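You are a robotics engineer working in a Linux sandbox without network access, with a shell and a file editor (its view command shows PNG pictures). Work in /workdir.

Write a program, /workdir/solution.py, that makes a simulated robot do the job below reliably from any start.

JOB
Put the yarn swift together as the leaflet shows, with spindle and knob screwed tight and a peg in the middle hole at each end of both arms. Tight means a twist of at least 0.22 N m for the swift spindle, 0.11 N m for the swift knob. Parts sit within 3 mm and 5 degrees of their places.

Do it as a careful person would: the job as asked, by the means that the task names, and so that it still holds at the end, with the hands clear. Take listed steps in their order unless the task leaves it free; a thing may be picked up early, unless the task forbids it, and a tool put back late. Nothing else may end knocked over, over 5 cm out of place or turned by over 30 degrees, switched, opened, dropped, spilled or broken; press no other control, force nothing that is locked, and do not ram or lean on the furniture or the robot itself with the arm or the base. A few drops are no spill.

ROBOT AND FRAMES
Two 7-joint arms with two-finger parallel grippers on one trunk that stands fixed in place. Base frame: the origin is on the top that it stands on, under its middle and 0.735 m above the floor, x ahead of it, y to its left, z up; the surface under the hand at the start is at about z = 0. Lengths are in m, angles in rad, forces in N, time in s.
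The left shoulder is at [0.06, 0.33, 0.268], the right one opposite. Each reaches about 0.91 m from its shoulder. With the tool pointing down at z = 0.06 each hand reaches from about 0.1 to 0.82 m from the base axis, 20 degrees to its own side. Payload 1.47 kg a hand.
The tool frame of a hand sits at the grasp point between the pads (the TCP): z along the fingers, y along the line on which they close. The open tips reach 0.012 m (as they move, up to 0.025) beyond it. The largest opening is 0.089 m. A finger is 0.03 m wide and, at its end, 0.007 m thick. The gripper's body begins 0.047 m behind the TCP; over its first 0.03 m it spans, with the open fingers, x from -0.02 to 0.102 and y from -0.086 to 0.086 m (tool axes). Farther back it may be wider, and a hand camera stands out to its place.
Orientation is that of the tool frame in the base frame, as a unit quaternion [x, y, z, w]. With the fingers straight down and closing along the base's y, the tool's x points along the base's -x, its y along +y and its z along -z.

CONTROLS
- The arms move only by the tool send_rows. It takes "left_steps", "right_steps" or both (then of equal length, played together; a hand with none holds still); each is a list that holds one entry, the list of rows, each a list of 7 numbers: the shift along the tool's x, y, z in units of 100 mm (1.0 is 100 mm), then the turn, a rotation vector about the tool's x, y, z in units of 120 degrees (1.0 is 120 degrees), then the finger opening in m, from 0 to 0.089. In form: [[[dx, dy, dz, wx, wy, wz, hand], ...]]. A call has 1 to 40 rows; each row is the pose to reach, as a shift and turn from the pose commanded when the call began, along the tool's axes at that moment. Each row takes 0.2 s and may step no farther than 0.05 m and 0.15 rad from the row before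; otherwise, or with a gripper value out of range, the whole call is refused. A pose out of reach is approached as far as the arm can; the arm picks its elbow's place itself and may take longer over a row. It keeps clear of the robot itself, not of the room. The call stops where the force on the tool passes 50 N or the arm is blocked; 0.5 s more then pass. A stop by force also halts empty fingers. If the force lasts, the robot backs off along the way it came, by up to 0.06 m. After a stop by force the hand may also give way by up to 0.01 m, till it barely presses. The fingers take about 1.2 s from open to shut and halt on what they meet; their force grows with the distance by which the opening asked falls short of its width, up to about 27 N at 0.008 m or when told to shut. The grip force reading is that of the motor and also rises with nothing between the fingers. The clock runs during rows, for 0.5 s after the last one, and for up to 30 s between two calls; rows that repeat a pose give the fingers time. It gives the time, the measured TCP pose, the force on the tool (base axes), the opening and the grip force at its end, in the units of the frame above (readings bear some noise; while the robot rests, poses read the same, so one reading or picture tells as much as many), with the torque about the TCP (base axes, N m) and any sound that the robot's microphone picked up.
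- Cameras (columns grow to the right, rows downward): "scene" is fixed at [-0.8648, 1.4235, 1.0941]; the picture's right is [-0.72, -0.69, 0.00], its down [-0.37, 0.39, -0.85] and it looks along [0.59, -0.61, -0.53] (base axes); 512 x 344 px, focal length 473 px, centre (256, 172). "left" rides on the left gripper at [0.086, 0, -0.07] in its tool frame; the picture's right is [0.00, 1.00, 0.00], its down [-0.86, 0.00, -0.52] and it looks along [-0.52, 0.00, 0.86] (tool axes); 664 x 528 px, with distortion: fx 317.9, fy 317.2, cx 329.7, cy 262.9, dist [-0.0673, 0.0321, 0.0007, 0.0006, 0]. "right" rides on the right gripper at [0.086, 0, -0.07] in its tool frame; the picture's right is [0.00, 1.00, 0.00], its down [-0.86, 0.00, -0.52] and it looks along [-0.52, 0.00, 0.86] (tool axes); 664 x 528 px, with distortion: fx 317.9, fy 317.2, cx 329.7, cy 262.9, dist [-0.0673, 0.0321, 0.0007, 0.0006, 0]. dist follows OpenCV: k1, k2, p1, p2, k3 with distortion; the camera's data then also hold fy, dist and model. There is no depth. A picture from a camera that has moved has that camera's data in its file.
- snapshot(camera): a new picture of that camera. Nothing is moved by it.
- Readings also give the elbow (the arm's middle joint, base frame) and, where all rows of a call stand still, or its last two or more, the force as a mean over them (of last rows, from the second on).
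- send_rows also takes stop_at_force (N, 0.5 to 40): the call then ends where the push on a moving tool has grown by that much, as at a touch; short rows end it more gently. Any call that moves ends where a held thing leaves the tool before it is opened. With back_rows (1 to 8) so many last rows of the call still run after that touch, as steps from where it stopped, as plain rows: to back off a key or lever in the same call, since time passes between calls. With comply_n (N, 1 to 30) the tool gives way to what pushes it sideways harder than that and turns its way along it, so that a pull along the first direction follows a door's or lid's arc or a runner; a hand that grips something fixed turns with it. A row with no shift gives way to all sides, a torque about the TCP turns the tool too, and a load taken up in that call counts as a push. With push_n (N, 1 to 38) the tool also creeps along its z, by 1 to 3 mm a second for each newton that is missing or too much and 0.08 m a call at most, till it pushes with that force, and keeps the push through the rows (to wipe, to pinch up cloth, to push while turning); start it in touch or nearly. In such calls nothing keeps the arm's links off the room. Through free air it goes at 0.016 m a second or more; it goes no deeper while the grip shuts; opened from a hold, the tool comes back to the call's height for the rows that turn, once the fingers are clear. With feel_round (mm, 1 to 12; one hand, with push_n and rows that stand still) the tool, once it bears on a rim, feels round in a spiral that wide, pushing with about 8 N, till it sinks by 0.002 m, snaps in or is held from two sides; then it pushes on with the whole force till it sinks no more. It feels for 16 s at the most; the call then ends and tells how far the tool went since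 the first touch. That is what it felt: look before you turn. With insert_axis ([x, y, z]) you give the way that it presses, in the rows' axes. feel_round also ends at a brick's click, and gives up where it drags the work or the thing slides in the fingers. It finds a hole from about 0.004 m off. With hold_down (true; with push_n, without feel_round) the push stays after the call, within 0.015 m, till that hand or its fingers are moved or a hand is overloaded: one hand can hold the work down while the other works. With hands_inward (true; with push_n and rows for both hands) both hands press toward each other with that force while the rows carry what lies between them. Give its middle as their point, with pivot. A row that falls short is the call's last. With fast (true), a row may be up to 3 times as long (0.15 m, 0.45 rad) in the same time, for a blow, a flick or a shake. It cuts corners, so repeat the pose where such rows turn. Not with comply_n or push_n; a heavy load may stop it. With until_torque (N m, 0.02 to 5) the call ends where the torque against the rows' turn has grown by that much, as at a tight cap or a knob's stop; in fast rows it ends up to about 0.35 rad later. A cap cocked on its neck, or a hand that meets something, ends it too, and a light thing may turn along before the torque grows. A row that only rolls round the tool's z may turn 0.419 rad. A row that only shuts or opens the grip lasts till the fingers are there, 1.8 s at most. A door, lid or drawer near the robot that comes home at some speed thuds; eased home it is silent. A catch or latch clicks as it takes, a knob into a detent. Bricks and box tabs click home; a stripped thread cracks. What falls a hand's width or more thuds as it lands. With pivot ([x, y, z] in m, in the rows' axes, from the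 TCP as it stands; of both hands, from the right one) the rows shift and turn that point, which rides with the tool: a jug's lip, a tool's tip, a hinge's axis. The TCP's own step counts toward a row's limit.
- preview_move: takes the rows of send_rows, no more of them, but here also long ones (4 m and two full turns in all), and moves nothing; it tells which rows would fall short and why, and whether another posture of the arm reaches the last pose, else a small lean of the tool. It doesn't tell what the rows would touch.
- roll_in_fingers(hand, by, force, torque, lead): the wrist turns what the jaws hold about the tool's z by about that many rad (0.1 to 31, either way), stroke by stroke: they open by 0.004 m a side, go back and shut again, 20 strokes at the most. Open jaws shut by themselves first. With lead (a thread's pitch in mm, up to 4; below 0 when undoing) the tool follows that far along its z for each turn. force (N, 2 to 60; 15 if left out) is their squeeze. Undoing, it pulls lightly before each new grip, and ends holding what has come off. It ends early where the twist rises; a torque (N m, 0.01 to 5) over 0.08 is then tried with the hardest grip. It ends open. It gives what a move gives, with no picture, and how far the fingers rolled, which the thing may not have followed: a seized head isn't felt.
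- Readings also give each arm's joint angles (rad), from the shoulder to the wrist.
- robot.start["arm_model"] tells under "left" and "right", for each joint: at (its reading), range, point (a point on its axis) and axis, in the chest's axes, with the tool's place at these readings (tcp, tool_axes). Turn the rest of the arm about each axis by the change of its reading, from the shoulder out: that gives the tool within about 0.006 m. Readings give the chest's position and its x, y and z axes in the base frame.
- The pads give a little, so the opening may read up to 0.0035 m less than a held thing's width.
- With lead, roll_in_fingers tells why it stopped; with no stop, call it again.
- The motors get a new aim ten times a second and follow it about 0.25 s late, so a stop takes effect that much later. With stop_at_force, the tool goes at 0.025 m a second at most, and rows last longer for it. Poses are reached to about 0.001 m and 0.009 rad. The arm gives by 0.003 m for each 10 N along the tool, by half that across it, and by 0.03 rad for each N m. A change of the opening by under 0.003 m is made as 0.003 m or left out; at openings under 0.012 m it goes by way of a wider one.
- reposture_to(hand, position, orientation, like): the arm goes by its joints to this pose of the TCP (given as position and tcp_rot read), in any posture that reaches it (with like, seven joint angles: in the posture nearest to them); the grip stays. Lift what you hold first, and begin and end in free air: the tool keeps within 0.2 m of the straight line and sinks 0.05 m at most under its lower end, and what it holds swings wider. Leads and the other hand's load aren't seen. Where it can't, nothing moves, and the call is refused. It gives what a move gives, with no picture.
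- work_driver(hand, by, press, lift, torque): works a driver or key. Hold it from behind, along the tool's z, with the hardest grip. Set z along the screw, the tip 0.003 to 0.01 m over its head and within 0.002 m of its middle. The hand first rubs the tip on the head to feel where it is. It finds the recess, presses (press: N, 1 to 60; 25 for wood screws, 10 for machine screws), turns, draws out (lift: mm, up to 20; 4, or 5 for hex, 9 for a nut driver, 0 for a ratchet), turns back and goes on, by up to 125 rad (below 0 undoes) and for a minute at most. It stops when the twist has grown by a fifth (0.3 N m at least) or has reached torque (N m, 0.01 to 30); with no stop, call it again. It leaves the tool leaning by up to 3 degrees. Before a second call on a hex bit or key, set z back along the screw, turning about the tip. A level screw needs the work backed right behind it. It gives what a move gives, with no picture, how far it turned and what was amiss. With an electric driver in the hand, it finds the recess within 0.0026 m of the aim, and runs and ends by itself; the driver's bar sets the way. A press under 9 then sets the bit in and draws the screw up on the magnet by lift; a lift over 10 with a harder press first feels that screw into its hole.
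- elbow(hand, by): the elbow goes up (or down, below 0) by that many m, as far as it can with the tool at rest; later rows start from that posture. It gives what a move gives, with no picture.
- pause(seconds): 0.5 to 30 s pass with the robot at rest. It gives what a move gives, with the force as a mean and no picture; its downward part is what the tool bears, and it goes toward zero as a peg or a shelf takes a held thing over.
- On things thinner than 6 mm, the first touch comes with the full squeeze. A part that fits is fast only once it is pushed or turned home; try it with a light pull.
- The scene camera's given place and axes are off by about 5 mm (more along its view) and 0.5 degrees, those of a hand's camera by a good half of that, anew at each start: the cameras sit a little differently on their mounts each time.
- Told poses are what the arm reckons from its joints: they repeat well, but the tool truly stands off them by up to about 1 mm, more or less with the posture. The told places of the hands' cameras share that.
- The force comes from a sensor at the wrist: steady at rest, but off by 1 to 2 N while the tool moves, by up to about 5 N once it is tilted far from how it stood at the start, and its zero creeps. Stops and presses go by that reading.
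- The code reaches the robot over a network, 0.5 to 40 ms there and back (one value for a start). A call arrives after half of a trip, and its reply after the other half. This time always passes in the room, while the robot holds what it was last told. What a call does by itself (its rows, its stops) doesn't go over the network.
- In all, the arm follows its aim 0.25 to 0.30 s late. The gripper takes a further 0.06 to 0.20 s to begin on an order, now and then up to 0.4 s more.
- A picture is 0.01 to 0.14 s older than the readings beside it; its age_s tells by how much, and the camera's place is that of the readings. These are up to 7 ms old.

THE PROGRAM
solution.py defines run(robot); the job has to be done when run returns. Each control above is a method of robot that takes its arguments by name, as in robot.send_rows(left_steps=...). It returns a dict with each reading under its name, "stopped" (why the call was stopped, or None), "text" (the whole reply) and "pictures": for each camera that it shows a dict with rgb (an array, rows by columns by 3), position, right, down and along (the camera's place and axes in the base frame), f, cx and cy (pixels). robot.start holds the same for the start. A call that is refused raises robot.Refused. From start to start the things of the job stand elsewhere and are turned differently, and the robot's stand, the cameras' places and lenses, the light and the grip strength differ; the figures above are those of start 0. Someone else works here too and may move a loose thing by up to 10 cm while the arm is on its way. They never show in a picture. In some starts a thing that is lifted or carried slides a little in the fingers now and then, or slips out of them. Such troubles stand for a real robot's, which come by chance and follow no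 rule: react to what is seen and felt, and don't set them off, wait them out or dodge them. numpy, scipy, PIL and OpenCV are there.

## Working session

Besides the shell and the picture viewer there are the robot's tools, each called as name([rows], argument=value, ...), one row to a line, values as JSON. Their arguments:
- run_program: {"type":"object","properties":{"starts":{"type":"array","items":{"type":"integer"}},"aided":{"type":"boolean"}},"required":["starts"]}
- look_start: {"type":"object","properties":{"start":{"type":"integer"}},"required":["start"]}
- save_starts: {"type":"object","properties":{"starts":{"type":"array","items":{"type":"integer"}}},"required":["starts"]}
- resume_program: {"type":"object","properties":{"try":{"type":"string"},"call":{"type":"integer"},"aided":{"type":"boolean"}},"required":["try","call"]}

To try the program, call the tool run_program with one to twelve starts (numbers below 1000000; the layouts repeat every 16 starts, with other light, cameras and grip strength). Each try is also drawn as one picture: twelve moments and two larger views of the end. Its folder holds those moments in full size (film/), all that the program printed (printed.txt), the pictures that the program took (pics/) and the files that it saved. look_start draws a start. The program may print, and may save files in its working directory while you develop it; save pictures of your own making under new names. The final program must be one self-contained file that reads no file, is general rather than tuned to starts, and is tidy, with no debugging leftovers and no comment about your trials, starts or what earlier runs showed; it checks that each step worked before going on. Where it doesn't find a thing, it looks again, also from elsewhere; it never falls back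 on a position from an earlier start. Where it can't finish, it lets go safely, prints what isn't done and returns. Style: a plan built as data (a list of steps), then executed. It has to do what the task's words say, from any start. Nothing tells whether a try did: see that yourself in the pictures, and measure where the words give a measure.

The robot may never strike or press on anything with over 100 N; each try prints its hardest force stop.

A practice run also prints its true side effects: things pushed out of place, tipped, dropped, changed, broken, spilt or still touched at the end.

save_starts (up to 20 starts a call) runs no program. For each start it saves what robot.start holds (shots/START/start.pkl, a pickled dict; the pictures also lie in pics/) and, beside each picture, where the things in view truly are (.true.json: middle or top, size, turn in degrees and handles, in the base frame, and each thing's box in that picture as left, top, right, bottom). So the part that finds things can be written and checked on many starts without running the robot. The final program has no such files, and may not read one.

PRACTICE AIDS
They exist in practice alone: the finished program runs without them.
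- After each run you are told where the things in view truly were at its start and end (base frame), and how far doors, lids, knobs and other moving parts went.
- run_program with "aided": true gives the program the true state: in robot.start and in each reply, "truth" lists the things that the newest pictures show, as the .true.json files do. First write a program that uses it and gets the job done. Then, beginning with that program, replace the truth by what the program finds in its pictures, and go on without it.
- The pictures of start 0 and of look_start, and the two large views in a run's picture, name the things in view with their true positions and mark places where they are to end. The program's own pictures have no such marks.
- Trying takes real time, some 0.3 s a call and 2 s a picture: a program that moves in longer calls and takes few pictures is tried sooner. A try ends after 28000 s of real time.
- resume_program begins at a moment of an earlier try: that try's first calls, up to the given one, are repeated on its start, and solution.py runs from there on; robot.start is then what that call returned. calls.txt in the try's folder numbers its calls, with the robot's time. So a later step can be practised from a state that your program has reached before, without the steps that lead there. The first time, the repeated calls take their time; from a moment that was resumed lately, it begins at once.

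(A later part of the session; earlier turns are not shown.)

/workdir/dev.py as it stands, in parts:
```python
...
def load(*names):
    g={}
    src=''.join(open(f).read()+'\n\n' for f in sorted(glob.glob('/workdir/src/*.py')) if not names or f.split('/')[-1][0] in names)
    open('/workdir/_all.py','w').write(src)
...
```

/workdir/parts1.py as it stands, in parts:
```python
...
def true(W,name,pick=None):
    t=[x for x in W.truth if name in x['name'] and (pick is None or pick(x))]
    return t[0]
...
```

```bash
cd /workdir; cat src/c_find.py; cat dev.py; cat t11.py
```

```text
# ---------------------------------------------------------------- finding things

CELL = 0.002    # of the maps


def disc(diameter):
    cells = int(diameter / CELL) | 1
    return cv2.getStructuringElement(cv2.MORPH_ELLIPSE, (cells, cells))


def spread(views, points):
    """What the views show at a grid of points, as maps of how red, green, white and hole-like it is there."""
    total, weights = np.zeros((4, *points.shape[:2]), np.float32), np.full(points.shape[:2], 1e-3, np.float32)
    for view in views:
        clear = view.free.copy()
        for x, y, radius in COLUMNS:
            view.paint(clear, lathe((radius, 0), (radius - 0.015, 0.08)) + (x, y, 0), 0)
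        pixels, depth = view.project(points), view.depth(points)
        weight = (view.sample(clear, pixels) * (depth > 0.03) / (depth ** 2 + 0.01)).astype(np.float32)
        if weight.any():
            red, green, blue = np.log(np.moveaxis(view.sample(view.image, pixels), -1, 0) + 3)
            total += weight * np.stack([((red - green - 0.22) / 0.15).clip(0, 1) * (blue - green > -0.85),
                                        ((green - red - 0.02) / 0.08).clip(0, 1) * (green > blue),
                                        cv2.morphologyEx(blue, cv2.MORPH_TOPHAT, disc(0.042)).clip(0, 0.5) * 2,
                                        cv2.morphologyEx(green, cv2.MORPH_BLACKHAT, disc(0.016)).clip(0, 0.7) / 0.7])
            weights += weight
    maps = dict(zip(('red', 'green', 'white', 'bore'), total / weights))
    return dict(maps, steel=maps['white'])


def grid(low, high):
    """Points at height 0; rows go along y and columns along x."""
    x, y = np.meshgrid(np.arange(low[0], high[0], CELL), np.arange(low[1], high[1], CELL))
    return np.stack([x, y, np.zeros_like(x)], -1)


def fill(image, corners, origin, value):
    """Draw the plan of a convex solid into a map whose first cell lies at origin."""
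    cells = ((corners[:, :2] - origin) / CELL * 16).round().astype(np.int32)
    cv2.fillConvexPoly(image, cv2.convexHull(cells), value, shift=4)


def templates(shape, frame):
    """Kernels, by kind of map, that answer to the shape lying so, with its middle over the origin."""
    half = math.ceil(np.abs(apply(frame, shape.corners)[:, :2]).max() / CELL) + 6
    masks, whole = {}, np.zeros((2 * half + 1,) * 2, np.uint8)
    for corners, paint in shape.solids:
        for mask in (masks.setdefault(paint, np.zeros_like(whole)), whole):
            fill(mask, apply(frame, corners), -half * CELL, 1)
    margins = {paint: cv2.dilate(mask, disc(0.018)) * (1 - whole) for paint, mask in masks.items()}
    if shape.bores and frame[2, 2] > 0.9:
        masks['bore'] = np.zeros_like(whole)
        for x, z, radius in shape.bores:
            fill(masks['bore'], apply(frame, circle(radius - 0.0015, z, x)), -half * CELL, 1)
        margins['bore'] = whole * (1 - cv2.dilate(masks['bore'], disc(0.008)))
    return {paint: (mask / mask.sum() - 0.8 * margins[paint] / margins[paint].sum()).astype(np.float32)
            for paint, mask in masks.items() if paint != 'pale'}


def squared(part):
    """The nearest pose in which the part stands or lies squarely on the table, the board or the rack."""
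    up = part.pose[2, :3]
    if part.shape.length or abs(up[2]) > 0.7:
        rest = np.sign(up) * (np.abs(up) == np.abs(up).max())
    else:
        rest = up * (1, 1, 0)
    frame = pose(part.middle, -lean(part.pose[:3, :3] @ rest)) @ shift(*-part.middle) @ part.pose
    if part.shape is PEG and rest[2] > 0.5:
        return shift(z=RACK_TOP - frame[2, 3]) @ frame
    lowest = apply(frame, part.shape.corners)[:, 2].min()
    return shift(z=BOARD_TOP * (lowest > BOARD_TOP / 2) - lowest) @ frame


def measure(part, views, others=(), reach=8):
    """The best fit of a loose part near its pose; it is taken to lean only where that fits clearly better."""
    def attempt(frame, slack, span):
        guess = part.at(frame)
        return fit([guess], views, slack, shift(*guess.middle), reach=span, others=others)

    free, retries = attempt(part.pose, LEANING, reach), []
    if 0.2 < free.quality < 0.8 and part.shape.length:
        retries = [squared(free.parts[0]) @ shift(x) for x in (-0.016, -0.008, 0.008, 0.016)]
    elif 0.2 < free.quality < 0.8 and part.shape in (RING, KNOB):
        retries = [pose(free.parts[0].middle, (0.55 * math.cos(way), 0.55 * math.sin(way), 0))
                   @ shift(z=-part.shape.height / 2) for way in np.arange(6) * PI / 3]
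    free = max([free] + [attempt(frame, LEANING, 6) for frame in retries], key=lambda each: each.quality)
    square = attempt(squared(free.parts[0]), FLAT, 6)
    return square if square.quality > free.quality - (0.02 if part.shape.length else 0.08) else free


class Scene:
    """What is known of the table: the board and the things on and around it."""

    def __init__(self, parts):
        self.parts = {part.name: part for part in parts}
        self.board = None

    def known(self, *without):
        return [part for part in self.parts.values()
                if part.pose is not None and part.name not in [other.name for other in without]]

    def ground(self, points):
        local = apply(inv(self.board.pose), points)
        return BOARD_TOP * ((np.abs(local[..., 0]) < BOARD.length / 2) & (np.abs(local[..., 1]) < BOARD.width / 2))

    def leaflet(self, points):
        """The height to keep above for the leaflet, which leans back from the board's far edge."""
        local = apply(inv(self.board.pose), points)
        beyond = local[..., 1] - BOARD.width / 2 - 0.012
        return (beyond * 1.4).clip(0, 0.275) * (np.abs(local[..., 0]) < 0.36)

    def find_board(self, views):
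        """The board's x runs along it to the right, and its y away from the robot."""
        points = grid((-0.2, -0.9), (0.8, 0.9)) + (0, 0, BOARD_TOP)
        green = cv2.morphologyEx((spread(views, points)['green'] > 0.5).astype(np.uint8), cv2.MORPH_OPEN, disc(0.02))
        _, patches, sizes, _ = cv2.connectedComponentsWithStats(cv2.dilate(green, disc(0.07)))
        cells = points[(patches == sizes[1:, cv2.CC_STAT_AREA].argmax() + 1) & (green > 0)] if green.any() else []
        if len(cells) * CELL ** 2 < 0.3 * BOARD.length * BOARD.width:
            raise Setback('the green board is not in the pictures')
        middle, size, angle = cv2.minAreaRect(cells[:, :2].astype(np.float32))
        yaw = wrap(math.radians(angle) + PI / 2 * (size[0] < size[1]) + PI / 2, PI) - PI / 2
        guess = Part('board', BOARD, pose((*middle, 0), (0, 0, yaw)))
        self.board = fit([guess], views, FLAT, reach=14, others=self.known()).parts[0]

    def candidates(self, part, rest, views, around, radius):
        """Poses, best first, at which the maps look like the part resting so."""
        area = apply(self.board.pose, box((-0.68, 0.68), (-0.45, 0.3), (0,)))[:, :2]
        low, high = area.min(0), area.max(0)
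        if around is not None:
            margin = radius + part.shape.length / 2 + 0.05
            low, high = np.maximum(low, around[:2] - margin), np.minimum(high, around[:2] + margin)
        if (high - low).min() < 0.05:
            return []
        points, frame = grid(low, high), rest @ shift(z=-part.shape.height / 2)
        frame = shift(z=-apply(frame, part.shape.corners)[:, 2].min()) @ frame
        floor, upright = self.ground(points), rest[2, 2] > 0.9
        feature = part.shape.bores[-1][1] if part.shape.bores else 0.8 * part.shape.height
        level = apply(frame, [(0, 0, feature if upright else part.shape.height / 2)])[0, 2]
        maps = spread(views, points + (floor + level)[..., None] * (0, 0, 1))
        taken = (self.leaflet(points) > 0.02).astype(np.uint8)
        for other in self.known(part):
            for corners, _ in other.shape.solids:
                fill(taken, apply(other.pose, corners), low, 1)
        extent = norm(apply(frame, part.shape.corners)[:, :2], axis=1).max()
        if part.shape.length:
            yaws = np.arange(0, PI, 0.006 / extent)
        else:
            yaws = [0.0] if abs(rest[2, 2]) > 0.9 else np.arange(0, 2 * PI, 0.008 / extent)
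        best, which = np.full(floor.shape, -9.0, np.float32), np.zeros(floor.shape)
        maps = {paint: each * (1 - taken) for paint, each in maps.items()}
        for yaw in yaws:
            score = sum(cv2.filter2D(maps[paint], -1, kernel, borderType=cv2.BORDER_CONSTANT)
                        for paint, kernel in templates(part.shape, about(z=yaw) @ frame).items())
            which[score > best] = yaw
            best = np.maximum(best, score)
        peaks = (best == cv2.dilate(best, disc(0.03))) & (best > 0.2) & (best > 0.45 * best.max()) & (taken == 0)
        order = np.argsort(-best[peaks])[:6]
        return [pose(point + (0, 0, z), (0, 0, yaw)) @ frame
                for point, z, yaw in zip(points[peaks][order], floor[peaks][order], which[peaks][order])]

    def search(self, part, views, rests, around=None, radius=0.2):
        """The best fit of the part in the views, resting in one of those ways; None if it is not there."""
        others, fits = self.known(part), []
        for rest in rests:
            for frame in self.candidates(part, rest, views, around, radius):
                guess = part.at(frame)
                near = sorted((view for view in views if view.shows(view.project(guess.middle)[None, None]).all()),
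                              key=lambda view: norm(view.camera[:3, 3] - guess.middle))[:3]
                if near:
                    fits.append(measure(guess.at(squared(guess)), near, others, 6))
            fits = [each for each in fits if each.quality > 0.55
                    and all(norm(each.parts[0].middle - other.middle) > 0.012 for other in others)]
            if any(each.quality > 0.75 for each in fits):
                break
        return max(fits, key=lambda each: each.quality, default=None)


UPRIGHT, LYING = np.eye(4), about(y=PI / 2)
import sys,pickle,glob,time
import numpy as np
def load(*names):
    g={}
    src=''.join(open(f).read()+'\n\n' for f in sorted(glob.glob('/workdir/src/*.py')) if not names or f.split('/')[-1][0] in names)
    open('/workdir/_all.py','w').write(src)
load()
from _all import *
np.set_printoptions(precision=4,suppress=True,linewidth=170)
def ypr(T): return Rotation.from_matrix(T[:3,:3]).as_euler('ZYX',degrees=True)
def view_of(s,mount):
    if 'tcp' in s: T=s['tcp']
    else: T=np.eye(4);T[:3,:3]=s['R'];T[:3,3]=s['p']
    return View(s['pic'],mount,T,s['w'])
def draw(view,parts,scale=1,others=(),gamma=1.0):
    im=(255*(view.image.clip(0,255)/255)**gamma).astype(np.uint8)
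    e=(view.free^cv2.erode(view.free,np.ones((3,3),np.uint8))).astype(bool);im[e]=(0,255,255)
    im=cv2.resize(im,None,fx=scale,fy=scale,interpolation=cv2.INTER_CUBIC)
    S=[silhouettes(view,p) for p in parts]
    for k,p in enumerate(parts):
        o=outline(view,p,S[k],[s for j,g in enumerate(S) if j!=k for s in g]+[s for q in others for s in silhouettes(view,q)])
        if o:
            for u in view.project(o[0]): cv2.circle(im,tuple(((u+0.5)*scale-0.5).round().astype(int)),0 if scale<2 else 1,(0,0,255) if p.shape is not BOARD else (255,0,255),-1)
    return im
def crop(view,parts,at,r=60,k=4,**kw):
    u,v=view.project(np.array(at)).round().astype(int);im=draw(view,parts,k,**kw);u=min(max(u,r),664-r);v=min(max(v,r),528-r)
    return im[(v-r)*k:(v+r)*k,(u-r)*k:(u+r)*k]
def sheet(ims,out='/workdir/pics/a.png',cols=3,scale=1):
    from PIL import Image
    h=max(i.shape[0] for i in ims);w=max(i.shape[1] for i in ims);W=np.zeros((h*((len(ims)+cols-1)//cols),w*cols,3),np.uint8)
    for k,i in enumerate(ims): W[h*(k//cols):h*(k//cols)+i.shape[0],w*(k%cols):w*(k%cols)+i.shape[1]]=i
    if scale!=1: W=cv2.resize(W,None,fx=scale,fy=scale,interpolation=cv2.INTER_AREA)
    Image.fromarray(W).save(out)
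from dev import *
import _all
def truth_err(part,truth):
    key={'lower foot':'lower swift foot','upper foot':'upper swift foot'}.get(part.name,[w for w in part.name.split() if w not in('lower','upper')][0])
    T=[x for x in truth if key in x['name'] and ('arm' not in part.name or (x['tilt']>90)==('upper' in part.name))]
    if not T: return ''
    c=part.shape.corners;mid=apply(part.pose,[(c.min(0)+c.max(0))/2])[0]
    x=min(T,key=lambda x:norm(x['centre']-mid));return '%s tilt %.0f/%d'%(np.round((mid-x['centre'])*1000,1),np.degrees(tilt(part.pose)),x['tilt'])
if __name__=='__main__':
  for run in sys.argv[1:]:
    S=pickle.load(open(f'runs/{run}/shots.pkl','rb'));truth=[x for s in S for x in s['truth'] or []]
    M={k:np.zeros(6) for k in('left','right')};V=[view_of(s,M[s['side']]) for s in S if s['tag']=='survey']
    names=[('lower foot',LOWER_FOOT,UPRIGHT),('upper foot',UPPER_FOOT,UPRIGHT),('lower arm',LOWER_ARM,UPRIGHT),('upper arm',UPPER_ARM,UPRIGHT)]+[(f'peg {i}',PEG,UPRIGHT) for i in range(4)]+[('spindle',SPINDLE,LYING),('knob',KNOB,UPRIGHT),('ring 1',RING,UPRIGHT),('ring 2',RING,UPRIGHT),('block',BLOCK,UPRIGHT)]
    sc=Scene([Part(n,s) for n,s,_ in names]);t0=time.time();sc.find_board(V);print(run,'board',sc.board.pose[:3,3],ypr(sc.board.pose),'%.1fs'%(time.time()-t0))
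    lf=sc.parts['lower foot'];t0=time.time();F=[sc.search(lf,[v],[UPRIGHT],sc.board.middle,0.1) for v in V];print('  single',[(round(float(f.quality),2),f.pose[:2,3]) for f in F if f],'%.1fs'%(time.time()-t0))
    f=max((f for f in F if f),key=lambda f:f.quality)
    for side in M: fit([lf.at(shift(z=BOARD_TOP-f.pose[2,3])@levelled(f.pose))],[view_of(s,M[side]) for s in S if s['side']==side and s['tag']=='cal'],FLAT,reach=14,mount=M[side])
    for v in V: v.refresh()
    for n,s,rest in names:
        t0=time.time();p=sc.parts[n];f=sc.search(p,V,[rest])
        if f: p.pose=f.pose;print('  %-11s q %.2f'%(n,f.quality),truth_err(p,truth) or p.pose[:3,3],'%.1fs'%(time.time()-t0))
        else: print('  %-11s NONE'%n)
    sc.find_board(V);print('  board',sc.board.pose[:3,3],ypr(sc.board.pose))
  sheet([draw(v,sc.known()+[sc.board]) for v in V[1:7]],scale=0.8)
```

```bash
cd /workdir; cat lib1.py; cat build.py; cat tab.py
```

```text
import math, pickle
import numpy as np
from scipy.spatial.transform import Rotation as Rot
DOWN=np.diag([-1.,1,-1]); UP=np.array([0,0,1.])
def rv(v): return Rot.from_rotvec(v).as_matrix()
def Rz(a): return rv([0,0,a])
def Ry(a): return rv([0,a,0])
def Rx(a): return rv([a,0,0])
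def wrap(a): return (a+np.pi)%(2*np.pi)-np.pi
def tool(yaw,pitch=0): return Rz(yaw)@Ry(pitch)@DOWN
def tips(w): return np.interp(w,[0,0.03,0.04,0.05,0.07,0.089],[0.025,0.025,0.024,0.0229,0.0186,0.0121])
class Arm:
    def __init__(s,w,side):
        s.world=w;s.robot=w.robot;s.side=side
        s.base=np.array([0.06,0.33 if side=='left' else -0.33,0]); s.open=0.089
    def read(s,rep):
        k=s.side
        if k+'_position' not in rep: return
        s.p=np.array(rep[k+'_position']);s.R=Rot.from_quat(rep[k+'_tcp_rot']).as_matrix()
        s.q=np.array(rep[k+'_joint angles']);s.width=rep[k+'_width'];s.force=np.array(rep[k+'_wrist_force']);s.torque=np.array(rep[k+'_ft_torque'])
    def polar(s,p,R,near=-np.pi):
        d=p-s.base; az=math.atan2(d[1],d[0])
        z=R[:,2]; ax=np.cross(-UP,z); n=np.linalg.norm(ax)
        sw=ax/n*math.atan2(n,-z[2]) if n>1e-9 else np.zeros(3)
        F=rv(-sw)@R; yaw=math.atan2(-F[1,0],-F[0,0])
        phi=near+wrap(yaw-az-near)
        return np.array([math.hypot(d[0],d[1]),az,p[2],phi,*(Rz(-az)@sw)[:2]])
    def unpolar(s,c):
        A=Rz(c[1])
        return s.base+A@[c[0],0,c[2]], A@rv([c[4],c[5],0])@Rz(c[3])@DOWN
    def here(s):
        return s.polar(s.p,s.R,(s.q[6] if s.side=='left' else -s.q[6])-np.pi)
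    def arc(s,c0,c1,step=0.045,turn=0.135):
        d=c1-c0
        n=max(1,math.ceil(np.linalg.norm([d[0],d[1]*max(c0[0],c1[0]),d[2]])/step),math.ceil((np.linalg.norm(d[4:])+abs(d[1]+d[3])+abs(d[1])*max(np.linalg.norm(c0[4:]),np.linalg.norm(c1[4:])))/turn))
        return [s.unpolar(c0+d*k/n) for k in range(1,n+1)]
    def line(s,a,b,step=0.045,turn=0.135):
        r=Rot.from_matrix(a[1].T@b[1]).as_rotvec(); d=b[0]-a[0]
        n=max(1,math.ceil(np.linalg.norm(d)/step),math.ceil(np.linalg.norm(r)/turn))
        return [(a[0]+d*k/n,a[1]@rv(r*k/n)) for k in range(1,n+1)]
    def rows(s,poses,w):
        out=[];last=np.zeros(3)
        for p,R in poses:
            r=Rot.from_matrix(s.R.T@R).as_rotvec(); n=np.linalg.norm(r)
            if n>1e-6:
                alts=[r*(1+k*2*np.pi/n) for k in (-2,-1,0,1)]
                r=min(alts,key=lambda a:np.linalg.norm(a-last))
            last=r
            out.append([float(x) for x in (*(s.R.T@(p-s.p)/0.1),*(r/(2*np.pi/3)),w)])
        return out
    def play(s,poses,w=None,**kw):
        if w is not None: s.open=w
        for i in range(0,len(poses),22):
            rep=s.world.call('send_rows',**{s.side+'_steps':[s.rows(poses[i:i+22],s.open)]},**kw)
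            if rep['stopped']: break
        return rep
    def play40(s,poses,w=None,**kw):
        if w is not None: s.open=w
        return s.world.call('send_rows',**{s.side+'_steps':[s.rows(poses,s.open)]},**kw)
    def go(s,p,R=None,w=None,step=0.045,hold=0,**kw):
        R=s.R if R is None else R
        P=s.line((s.p,s.R),(np.array(p,float),R),step); P+=[P[-1]]*hold
        return s.play(P,w,**kw)
    def settle(s,p,R,n=2):
        for _ in range(n):
            if np.linalg.norm(s.p-p)<0.0003 and np.linalg.norm(Rot.from_matrix(s.R.T@R).as_rotvec())<0.004: break
            s.go(p,R)
    def route(s,p,R,z,step=0.045,turn=0.135):
        c0=s.here();c1=s.polar(np.array(p,float),R)
        a=c0.copy();a[2]=max(z,c0[2]);b=c1.copy();b[2]=max(z,c1[2])
        P=s.arc(c0,a,step,turn) if a[2]-c0[2]>0.002 else []
        P+=s.arc(a,b,step,turn)
        if b[2]-c1[2]>0.002: P+=s.arc(b,c1,step,turn)
        return P
    def travel(s,p,R,z=0.2,w=None):
        rep=s.play(s.route(p,R,z),w)
        e=np.linalg.norm(s.p-p)
        if e>0.004: print('SHORT',s.side,p,s.p,rep['text'][-300:])
        return rep
    def preview(s,p,R,z=0.2):
        return s.robot.preview_move(**{s.side+'_steps':[s.rows(s.route(p,R,z,0.1,0.35),s.open)]})['text']
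    def grip(s,w):
        return s.play([(s.p,s.R)],w)
class World:
    def __init__(s,robot):
        s.robot=robot;s.L=Arm(s,'left');s.R=Arm(s,'right');s.shots=[];s.truth=None;s.read(robot.start)
    def read(s,rep):
        s.L.read(rep);s.R.read(rep)
        if rep.get('truth'): s.truth=rep['truth']
    def call(s,name,**kw):
        rep=getattr(s.robot,name)(**kw);s.read(rep);return rep
    def snap(s,arm,tag=''):
        rep=s.call('snapshot',camera=arm.side)
        s.shots.append(dict(tag=tag,side=arm.side,pic=rep['pictures'][arm.side],p=arm.p,R=arm.R,w=arm.width,truth=rep.get('truth')))
        return rep
    def save(s,name='shots.pkl'): pickle.dump(s.shots,open(name,'wb'))
def extra(rep):
    return ' | '.join(l for l in rep['text'].split('\n') if not l.startswith(('left_','right_','chest','time','left joints','right joints')))
import sys,re
src=''
for f in sys.argv[1:]:
    src+=re.sub(r'(?m)^from (lib1|vis1|parts1) import \*\n','',open(f).read())+'\n'
open('solution.py','w').write(src)
import json,glob,sys,pickle
for s in range(16):
    T={}
    for cam in ['scene','left','right']:
        for x in json.load(open(f'shots/{s}/pics/000_{cam}.true.json'))['things']:
            T[(x['name'],tuple(x['centre']))]=x
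    t=list(T.values())
    d=pickle.load(open(f'shots/{s}/start.pkl','rb'))
    print('---',s,'L',d['left_position'],d['left_tcp_rot'],'R',d['right_position'],d['right_tcp_rot'],'chest',d['chest position'], 'scene',d['pictures']['scene']['position'])
    o=[]
    np_=0
    for x in sorted(t,key=lambda x:x['name']):
        n=x['name'].replace('swift ','').replace('bearing ','').replace('green work ','').replace('yarn ','')
        if n=='peg':
            np_+=1
            if np_>1 and x['tilt']==0: 
                o.append('p%.3f'%x['centre'][1]);continue
        o.append(f"{n}({x['centre'][0]},{x['centre'][1]},{x['centre'][2]} y{x['yaw']:.0f}"+(f" t{x['tilt']}" if x['tilt'] else '')+')')
    print('  '+' '.join(o))
```

```bash
cd /workdir; python tab.py | grep -v '^---'; python -c "
import json;print(json.dumps(json.load(open('shots/0/pics/000_right.true.json')))[:1500])"
```

```text
  ring(0.094,0.521,0.004 y94) ring(0.038,0.538,0.004 y-152) board(0.29,0.2,0.014 y-90) lower foot(0.29,0.2,0.02 y-90) arm(0.394,0.492,0.018 y-84) arm(0.405,-0.045,0.018 y-90 t180) knob(0.232,-0.086,0.021 y-77) peg(0.29,-0.06,0.062 y-90) p-0.108 p-0.156 p-0.204 spindle(0.211,0.286,0.026 y-87 t90) upper foot(0.28,0.614,0.019 y-106 t1) leaflet(0.569,0.268,0.133 y-90)
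  ring(0.245,0.327,0.013 y41) ring(0.178,0.334,0.009 y-132 t21) board(0.34,-0.05,0.014 y-90) lower foot(0.34,-0.05,0.02 y-90) arm(0.455,0.195,0.018 y-90) arm(0.455,-0.295,0.018 y-90 t180) knob(0.244,-0.331,0.021 y-78) peg(0.34,-0.31,0.062 y-90) p-0.358 p-0.406 p-0.454 spindle(0.214,0.096,0.026 y-78 t90) upper foot(0.35,0.376,0.019 y65 t1) leaflet(0.616,-0.146,0.133 y-92)
  ring(0.158,0.517,0.013 y-175) ring(0.037,0.532,0.004 y64) board(0.29,0.2,0.014 y-90) lower foot(0.29,0.2,0.02 y-90) arm(0.363,0.5,0.018 y-82) arm(0.405,-0.045,0.018 y-90 t180) peg(0.29,-0.06,0.062 y-90) p-0.108 p-0.156 p-0.204 spindle(0.265,0.505,0.026 y170 t90) upper foot(0.192,0.233,0.02 y-88) leaflet(0.564,0.216,0.133 y-92)
  ring(0.199,0.237,0.013 y-158) ring(0.185,0.288,0.011 y-176 t31) board(0.34,-0.05,0.014 y-90) lower foot(0.34,-0.05,0.02 y-90) arm(0.455,0.195,0.018 y-90) arm(0.455,-0.295,0.018 y-90 t180) knob(0.26,-0.351,0.021 y46) peg(0.34,-0.31,0.062 y-90) p-0.358 p-0.406 p-0.454 spindle(0.28,0.114,0.026 y-1 t90) upper foot(0.298,0.387,0.018 y-85 t1) leaflet(0.61,-0.085,0.133 y-88)
  ring(0.172,0.353,0.004 y-43) board(0.34,0.05,0.014 y-90) lower foot(0.34,0.05,0.02 y-90) arm(0.455,0.295,0.018 y-90) arm(0.455,-0.195,0.018 y-90 t180) knob(0.232,-0.228,0.021 y-117) peg(0.34,-0.21,0.062 y-90) p-0.258 p-0.306 p-0.354 spindle(0.194,0.178,0.026 y-160 t90) upper foot(0.401,0.27,0.02 y-89) leaflet(0.612,0.068,0.133 y-87)
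  ring(0.259,0.365,0.013 y-84) board(0.34,-0.05,0.014 y-90) lower foot(0.34,-0.05,0.02 y-90) arm(0.426,0.245,0.018 y-85) arm(0.455,-0.295,0.018 y-90 t180) knob(0.245,-0.35,0.021 y-90) peg(0.34,-0.31,0.062 y-90) p-0.358 p-0.406 p-0.454 upper foot(0.355,0.25,0.02 y-90) leaflet(0.608,-0.044,0.133 y-90)
  ring(0.156,0.381,0.004 y-168) ring(0.246,0.382,0.013 y-127) board(0.34,0.05,0.014 y-90) lower foot(0.34,0.05,0.02 y-90) arm(0.455,0.295,0.018 y-90) arm(0.455,-0.195,0.018 y-90 t180) knob(0.227,-0.245,0.021 y-35) peg(0.34,-0.21,0.062 y-90) p-0.258 p-0.306 p-0.354 spindle(0.253,0.245,0.026 y-29 t90) upper foot(0.298,0.448,0.02 y-2) leaflet(0.612,0.031,0.133 y-89)
  ring(0.159,0.334,0.013 y66) ring(0.146,0.493,0.013 y48) board(0.29,0.05,0.014 y-90) lower foot(0.29,0.05,0.02 y-90) arm(0.405,0.295,0.018 y-90) arm(0.405,-0.195,0.018 y-90 t180) knob(0.195,-0.25,0.021 y-90) peg(0.29,-0.21,0.062 y-90) p-0.258 p-0.306 p-0.354 spindle(0.187,0.142,0.026 y-40 t90) upper foot(0.322,0.454,0.019 y-99 t1) leaflet(0.56,0.05,0.133 y-90)
  ring(0.111,0.545,0.004 y-33) ring(0.226,0.554,0.013 y-36) board(0.34,0.1,0.014 y-90) lower foot(0.34,0.1,0.02 y-90) arm(0.455,0.345,0.018 y-90) arm(0.455,-0.145,0.018 y-90 t180) knob(0.245,-0.2,0.021 y-90) peg(0.34,-0.16,0.062 y-90) p-0.208 p-0.256 p-0.304 spindle(0.268,0.196,0.026 y-7 t90) upper foot(0.358,0.443,0.02 y113) leaflet(0.609,0.208,0.133 y-91)
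  ring(0.187,0.552,0.012 y65 t39) board(0.34,0.1,0.014 y-90) lower foot(0.34,0.1,0.02 y-90) arm(0.455,0.345,0.018 y-90) arm(0.455,-0.145,0.018 y-90 t180) knob(0.205,-0.187,0.021 y47) peg(0.34,-0.16,0.062 y-90) p-0.208 p-0.256 p-0.304 spindle(0.21,0.281,0.026 y82 t90) upper foot(0.303,0.525,0.019 y-63 t1) leaflet(0.623,0.064,0.133 y-90)
  ring(0.21,0.528,0.013 y50) board(0.34,0.15,0.014 y-90) lower foot(0.34,0.15,0.02 y-90) arm(0.455,0.395,0.018 y-90) arm(0.455,-0.095,0.018 y-90 t180) knob(0.275,-0.147,0.021 y-113) peg(0.34,-0.11,0.062 y-90) p-0.158 p-0.206 p-0.254 spindle(0.304,0.42,0.026 y-45 t90) upper foot(0.251,0.202,0.02 y90) leaflet(0.614,0.145,0.133 y-91)
  board(0.34,0.15,0.014 y-90) lower foot(0.34,0.15,0.02 y-90) arm(0.455,0.395,0.018 y-90) arm(0.455,-0.095,0.018 y-90 t180) knob(0.245,-0.15,0.021 y-90) peg(0.34,-0.11,0.062 y-90) p-0.158 p-0.206 p-0.254 spindle(0.288,0.228,0.026 y-4 t90) upper foot(0.348,0.569,0.019 y103 t1) leaflet(0.605,0.133,0.133 y-90)
  ring(0.175,0.173,0.008 y-121 t18) ring(0.127,0.239,0.004 y-175) board(0.34,-0.15,0.014 y-90) lower foot(0.34,-0.15,0.02 y-90) arm(0.43,0.209,0.018 y98) arm(0.455,-0.395,0.018 y-90 t180) knob(0.18,-0.432,0.017 y-91 t27) peg(0.34,-0.41,0.062 y-90) p-0.458 p-0.506 p-0.554 spindle(0.293,0.193,0.026 y8 t90) upper foot(0.214,-0.04,0.019 y130 t1) leaflet(0.614,-0.172,0.133 y-89)
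  ring(0.208,0.328,0.013 y88) board(0.29,0.0,0.014 y-90) lower foot(0.29,0.0,0.02 y-90) arm(0.351,0.326,0.018 y-90) arm(0.405,-0.245,0.018 y-90 t180) knob(0.195,-0.3,0.021 y-90) peg(0.29,-0.26,0.062 y-90) p-0.308 p-0.356 p-0.404 spindle(0.264,0.323,0.026 y-95 t90) leaflet(0.562,0.025,0.133 y-93)
  ring(0.205,0.59,0.013 y75) board(0.34,0.15,0.014 y-90) lower foot(0.34,0.15,0.02 y-90) arm(0.455,0.395,0.018 y-90) arm(0.455,-0.095,0.018 y-90 t180) knob(0.245,-0.15,0.021 y-90) peg(0.34,-0.11,0.062 y-90) p-0.158 p-0.206 p-0.254 spindle(0.187,0.254,0.017 y-10 t90) upper foot(0.31,0.451,0.02 y142) leaflet(0.613,0.168,0.133 y-91)
  ring(0.059,0.249,0.004 y169) ring(0.24,0.366,0.013 y83) board(0.34,-0.05,0.014 y-90) lower foot(0.34,-0.05,0.02 y-90) arm(0.455,0.195,0.018 y-90) arm(0.455,-0.295,0.018 y-90 t180) knob(0.298,-0.361,0.021 y79) peg(0.34,-0.31,0.062 y-90) p-0.358 p-0.406 p-0.454 spindle(0.233,-0.01,0.026 y3 t90) upper foot(0.354,0.211,0.02 y-73) leaflet(0.608,-0.074,0.133 y-90)
{"time_s": 0.0, "things": [{"name": "upper swift foot", "centre": [0.28, 0.614, 0.019], "size": [0.24, 0.032, 0.022], "yaw": -106.0, "tilt": 1, "foot_top_z": [0.006, 0.032]}, {"name": "bearing ring", "centre": [0.094, 0.521, 0.004], "size": [0.03, 0.03, 0.008], "yaw": 94.0, "tilt": 0, "foot_top_z": [0.0, 0.008]}, {"name": "bearing ring", "centre": [0.038, 0.538, 0.004], "size": [0.03, 0.03, 0.008], "yaw": -152.0, "tilt": 0, "foot_top_z": [0.0, 0.008]}, {"name": "swift arm", "centre": [0.394, 0.492, 0.018], "size": [0.4, 0.028, 0.018], "yaw": -84.0, "tilt": 0, "foot_top_z": [0.009, 0.027], "box": [586, 100, 670, 142]}, {"name": "swift arm", "centre": [0.405, -0.045, 0.018], "size": [0.4, 0.028, 0.018], "yaw": -90.0, "tilt": 180, "foot_top_z": [0.009, 0.027], "box": [13, 94, 464, 131]}, {"name": "swift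 peg", "centre": [0.29, -0.06, 0.062], "size": [0.02, 0.02, 0.101], "yaw": -90.0, "tilt": 0, "foot_top_z": [0.011, 0.112]}, {"name": "swift peg", "centre": [0.29, -0.108, 0.062], "size": [0.02, 0.02, 0.101], "yaw": -90.0, "tilt": 0, "foot_top_z": [0.011, 0.112]}, {"name": "swift peg", "centre": [0.29, -0.156, 0.062], "size": [0.02, 0.02, 0.101], "yaw": -90.0, "tilt": 0, "foot_top_z": [0.011, 0.112]}, {"name": "swift peg", "centre": [0.29, -0.204, 0.062], "size": [0.02, 0.02, 0.101], "yaw": -90.0, "tilt": 0, "foot_top_z": [0.011, 0.112]}, {"name": "swift spindle", "centre": [0.211, 0.286, 0.026], "size": [0.034, 0.034, 0.085], "yaw": -87.0, "tilt": 90, "foot_top_z": [0.009, 0.043]}
```

```bash
cd /workdir; cat e8.py; cat e6.py | head -80; time python t11.py 009_start15 010_start0 010_start3 010_start9 010_start12
```

```text
def run(robot):
    W=World(robot);L=W.L;R=W.R;rng=np.random.default_rng(0)
    R.travel(R.base+[0.42*np.cos(-1.4),0.42*np.sin(-1.4),0.33],tool(-1.4-np.pi),0.33)
    def rel(*ds): W.call('send_rows',left_steps=[[[*map(float,L.R.T@np.array(d)/0.1),0,0,0,0.089] for d in ds]])
    for c in ([0.3,0.2,0.15],[0.3,-0.12,0.17]):
        L.travel(np.array(c),tool(np.pi/2),0.25)
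        for name in 'CABD':
            E=[];p0=L.p.copy();cum=np.zeros(3)
            for k in range(7):
                d=np.append(rng.normal(0,0.01,2),0);g=p0+d;e=[]
                rel(g-L.p if name!='C' else d-cum,g-L.p if name!='C' else d-cum);cum=d;e.append((L.p-g)[:2])
                for it in range(0 if name=='C' else 2):
                    c=g-L.p
                    if name=='A': rel(c*0.6)
                    if name=='B': rel(c+[0.003,0.003,0.003],c+[0.0015,0.0015,0.0015],c,c)
                    if name=='D': rel(c+[0.003,0.003,0.003],c+[0.0015,0.0015,0.0015],c*(it>0),c*(it>0))
                    e.append((L.p-g)[:2])
                if name!='C':
                    rel([0,0,-0.001],[0,0,-0.002],[0,0,-0.003],[0,0,-0.004]);e.append((L.p-g)[:2])
                E.append(e)
            E=np.array(E)*1000
            print(name,'rms',np.round(np.sqrt((E**2).mean(0)),2).tolist(),'sd',np.round(E.std(0),2).tolist())
def run(robot):
    W=World(robot);L=W.L;R=W.R
    try: go(W,L,R)
    finally: W.save()
def yaw_for(a,p,yaws):
    az=math.atan2(p[1]-a.base[1],p[0]-a.base[0])
    return min(yaws,key=lambda y:abs(wrap(y-az+np.pi)))
def probe(W,a,g,Rm,offs,depth,F=6):
    for o in offs:
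        s=g+np.array([*o,0])/1000
        a.go(s,Rm);a.settle(s,Rm);p0=a.p.copy()
        rep=a.go(a.p-[0,0,depth],Rm,step=0.002,stop_at_force=F)
        print('probe',o,'start',np.round((p0-g)*1000,1),'end',np.round((a.p-g)*1000,1),a.force,rep['stopped'] is not None,a.width)
        a.go([a.p[0],a.p[1],g[2]],Rm,step=0.01)
def go(W,L,R):
    MOUNT['left'][:]=[ 0.0002,-0.0016,-0.01,0.0029,-0.0001,-0.0034]
    L.open=0.05;L.go(L.p+[0,0,0.1]);see(W,L);c=np.array([0.345,0.097,0.0])
    p=np.array([0.226,0.554,0.035]);Rm=tool(math.atan2(p[1]-0.33,p[0]-0.06)-np.pi)
    L.travel(p+[0,0,0.05],Rm,0.16);L.go(L.p);see(W,L,'ring');L.go(p,Rm);L.settle(p,Rm);see(W,L,'ring');say('grip',L,L.grip(0));see(W,L,'ring')
    Rm=tool(yaw_for(L,c,[0,np.pi/2,np.pi,-np.pi/2]));g=c+[0,0,0.1+0.026+0.003]
    L.travel(g+[0,0,0.02],Rm,0.16);L.go(L.p);see(W,L,'ring over');L.go(g,Rm);see(W,L,'ring over');show(W,'ring','spindle')
    probe(W,L,g,Rm,[(0,0),(1,0),(-1,0),(0,1),(0,-1),(2,0),(-2,0),(0,2),(0,-2),(3,0),(-3,0)],0.01);see(W,L,'ring over');show(W,'ring','spindle')
    L.go(g,Rm);L.settle(g,Rm);say('down',L,L.go(g-[0,0,0.05],Rm,step=0.002,stop_at_force=6));see(W,L,'ring on');L.grip(0.05);L.go(L.p+[0,0,0.07]);see(W,L,'ring on');show(W,'ring','spindle','foot')
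009_start15 board [ 0.3386 -0.0515  0.0002] [-90.3684   0.0247  -0.0971] 0.7s
  single [(0.99, array([ 0.3375, -0.0554])), (0.99, array([ 0.3397, -0.0512])), (1.0, array([ 0.343, -0.05 ])), (0.93, array([ 0.3331, -0.0488])), (0.95, array([ 0.3378, -0.0546])), (1.0, array([ 0.3417, -0.0546]))] 6.0s
  lower foot  q 0.71 [-1.4  0.4  1.7] tilt 2/0 3.0s
  upper foot  q 0.99 [-0.7 -1.   0.4] tilt 0/0 3.0s
  lower arm   q 0.95 [-0.7 -0.6 -0.3] tilt 0/0 3.8s
  upper arm   q 0.60 [-3.1  1.1 -0. ] tilt 0/180 3.6s
  peg 0       q 0.63 [-1.7  2.4 -0.2] tilt 0/0 0.6s
  peg 1       q 0.55 [-2.5  2.5 -0.3] tilt 0/0 0.6s
  peg 2       NONE
  peg 3       NONE
  spindle     q 0.69 [-0.4 -0.2 -0. ] tilt 90/90 1.9s
  knob        NONE
  ring 1      q 0.91 [-1.5 -0.3  0. ] tilt 0/0 0.9s
  ring 2      q 0.91 [-0.8 -1.2  0.1] tilt 0/0 0.7s
  block       q 0.96 [0.4545 0.3033 0.0089] 1.2s
  board [ 0.3396 -0.0518  0.0002] [-90.0586   0.0713  -0.1008]
010_start0 board [0.2889 0.1995 0.0001] [-90.0585   0.102    0.0206] 0.8s
  single [(1.0, array([0.288 , 0.2025])), (0.98, array([0.2908, 0.2011]))] 6.1s
  lower foot  q 0.98 [0.6 0.6 3.1] tilt 2/0 2.7s
  upper foot  q 0.97 [-0.2  1.   1.4] tilt 1/1 2.7s
  lower arm   q 0.92 [-0.6  1.   0.1] tilt 0/0 3.0s
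  upper arm   q 0.99 [-0.6  0.6  0.9] tilt 3/180 3.4s
  peg 0       q 0.71 [-0.4  0.7 -0.2] tilt 0/0 0.6s
  peg 1       NONE
  peg 2       NONE
  peg 3       NONE
  spindle     q 0.85 [-1.9  1.2  0.1] tilt 90/90 2.0s
  knob        q 1.00 [-0.3  1.  -0. ] tilt 0/0 0.6s
  ring 1      q 0.91 [0.3 2.3 3. ] tilt 3/0 0.8s
  ring 2      q 0.89 [0.1 2.7 3.8] tilt 3/0 0.9s
  block       q 0.78 [0.1987 0.4521 0.0091] 0.8s
  board [0.2892 0.201  0.    ] [-89.9602   0.0624   0.0448]
010_start3 board [ 0.3374 -0.0497  0.0003] [-89.8649  -0.2669  -0.0501] 0.8s
  single [(0.81, array([ 0.3355, -0.0578])), (0.87, array([ 0.3367, -0.0491])), (0.98, array([ 0.338 , -0.0471])), (0.88, array([ 0.3357, -0.0426])), (0.92, array([ 0.3364, -0.0499])), (0.99, array([ 0.3385, -0.052 ]))] 6.2s
  lower foot  q 0.97 [ 0.5 -0.1  0.1] tilt 0/0 3.0s
  upper foot  q 0.97 [-0.2 -1.   0.6] tilt 3/1 3.2s
  lower arm   q 0.96 [-0.3 -0.9 -0.2] tilt 0/0 4.5s
  upper arm   q 1.00 [ 0.5 -0.   0.2] tilt 0/180 3.4s
  peg 0       q 0.74 [ 0.5 -0.2 -0.3] tilt 0/0 0.6s
  peg 1       q 0.76 [ 0.5  0.1 -0.3] tilt 0/0 0.5s
  peg 2       q 0.75 [ 0.4  0.  -0.3] tilt 0/0 0.6s
  peg 3       NONE
  spindle     q 0.86 [ 0.1  0.5 -0. ] tilt 90/90 2.2s
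  knob        q 0.89 [ 1.2 -0.7 -0.1] tilt 0/0 0.5s
  ring 1      q 0.94 [-0.4 -1.2  0.1] tilt 0/0 0.7s
  ring 2      NONE
  block       q 0.95 [ 0.4556 -0.4043  0.0089] 2.0s
  board [ 0.3404 -0.051  -0.0004] [-89.9411   0.0393  -0.0511]
010_start9 board [ 0.3432  0.1016 -0.0004] [-90.2886  -0.1494   0.0236] 0.8s
  single [(0.97, array([0.3446, 0.101 ])), (0.99, array([0.3456, 0.0984])), (1.0, array([0.3438, 0.0952])), (0.85, array([0.3394, 0.0984])), (0.97, array([0.3416, 0.0995])), (1.0, array([0.3415, 0.1001]))] 6.9s
  lower foot  q 0.99 [0.7 0.2 0.2] tilt 0/0 3.4s
  upper foot  q 0.98 [ 0.4 -0.4  1. ] tilt 0/1 4.3s
  lower arm   q 0.99 [0.2 0.1 0.7] tilt 0/0 5.4s
  upper arm   q 0.99 [1.  0.8 0.2] tilt 0/180 4.8s
  peg 0       q 0.91 [ 1.1  0.3 -0.3] tilt 0/0 0.7s
  peg 1       q 0.84 [ 0.9  0.8 -0.3] tilt 0/0 0.6s
  peg 2       q 0.81 [ 1.   0.6 -0.3] tilt 0/0 0.6s
  peg 3       q 0.90 [ 1.   0.5 -0.3] tilt 0/0 0.7s
  spindle     q 0.91 [ 0.5 -0.   0.1] tilt 90/90 2.0s
  knob        q 0.99 [ 1.   0.1 -0. ] tilt 0/0 0.9s
  ring 1      q 0.94 [-0.8 -0.8  0.1] tilt 0/0 1.2s
  ring 2      q 0.58 [-0.7 -4.3 -7.4] tilt 35/39 1.3s
  block       q 0.83 [0.2514 0.3503 0.0104] 1.1s
  board [ 0.3408  0.0999 -0.0001] [-89.9126   0.0034  -0.1243]
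010_start12 board [ 0.3409 -0.1523 -0.0002] [-89.8972   0.1872  -0.0321] 0.7s
  single [(0.61, array([ 0.2272, -0.0601])), (0.97, array([ 0.3348, -0.1562])), (0.99, array([ 0.2098, -0.0422])), (0.84, array([ 0.212 , -0.0393])), (0.88, array([ 0.3379, -0.156 ])), (1.0, array([ 0.3402, -0.153 ])), (0.98, array([ 0.3424, -0.1517]))] 6.0s
  lower foot  q 0.93 [ 0.4 -0.6  0.2] tilt 0/0 3.0s
  upper foot  q 0.91 [-1.9  0.3 -4. ] tilt 2/1 2.6s
  lower arm   q 0.94 [-2.8 -2.1  2.9] tilt 1/0 3.1s
  upper arm   q 1.00 [ 0.4 -0.9 -0. ] tilt 0/180 3.6s
  peg 0       NONE
  peg 1       NONE
  peg 2       NONE
  peg 3       NONE
  spindle     q 0.75 [-1.7 -0.8  2.6] tilt 89/90 1.8s
  knob        q 1.00 [ 0.9 -0.6 -1.5] tilt 34/27 0.7s
  ring 1      q 0.75 [ 0.6 -1.2  5. ] tilt 0/18 1.0s
  ring 2      q 0.71 [-0.6 -1.   3.8] tilt 18/0 0.8s
  block       q 0.96 [ 0.4554 -0.2865  0.0089] 1.1s
  board [ 0.3404 -0.1504 -0.0003] [-89.9746  -0.0451  -0.0381]
real	2m34.006s
user	2m35.554s
sys	0m1.420s
```

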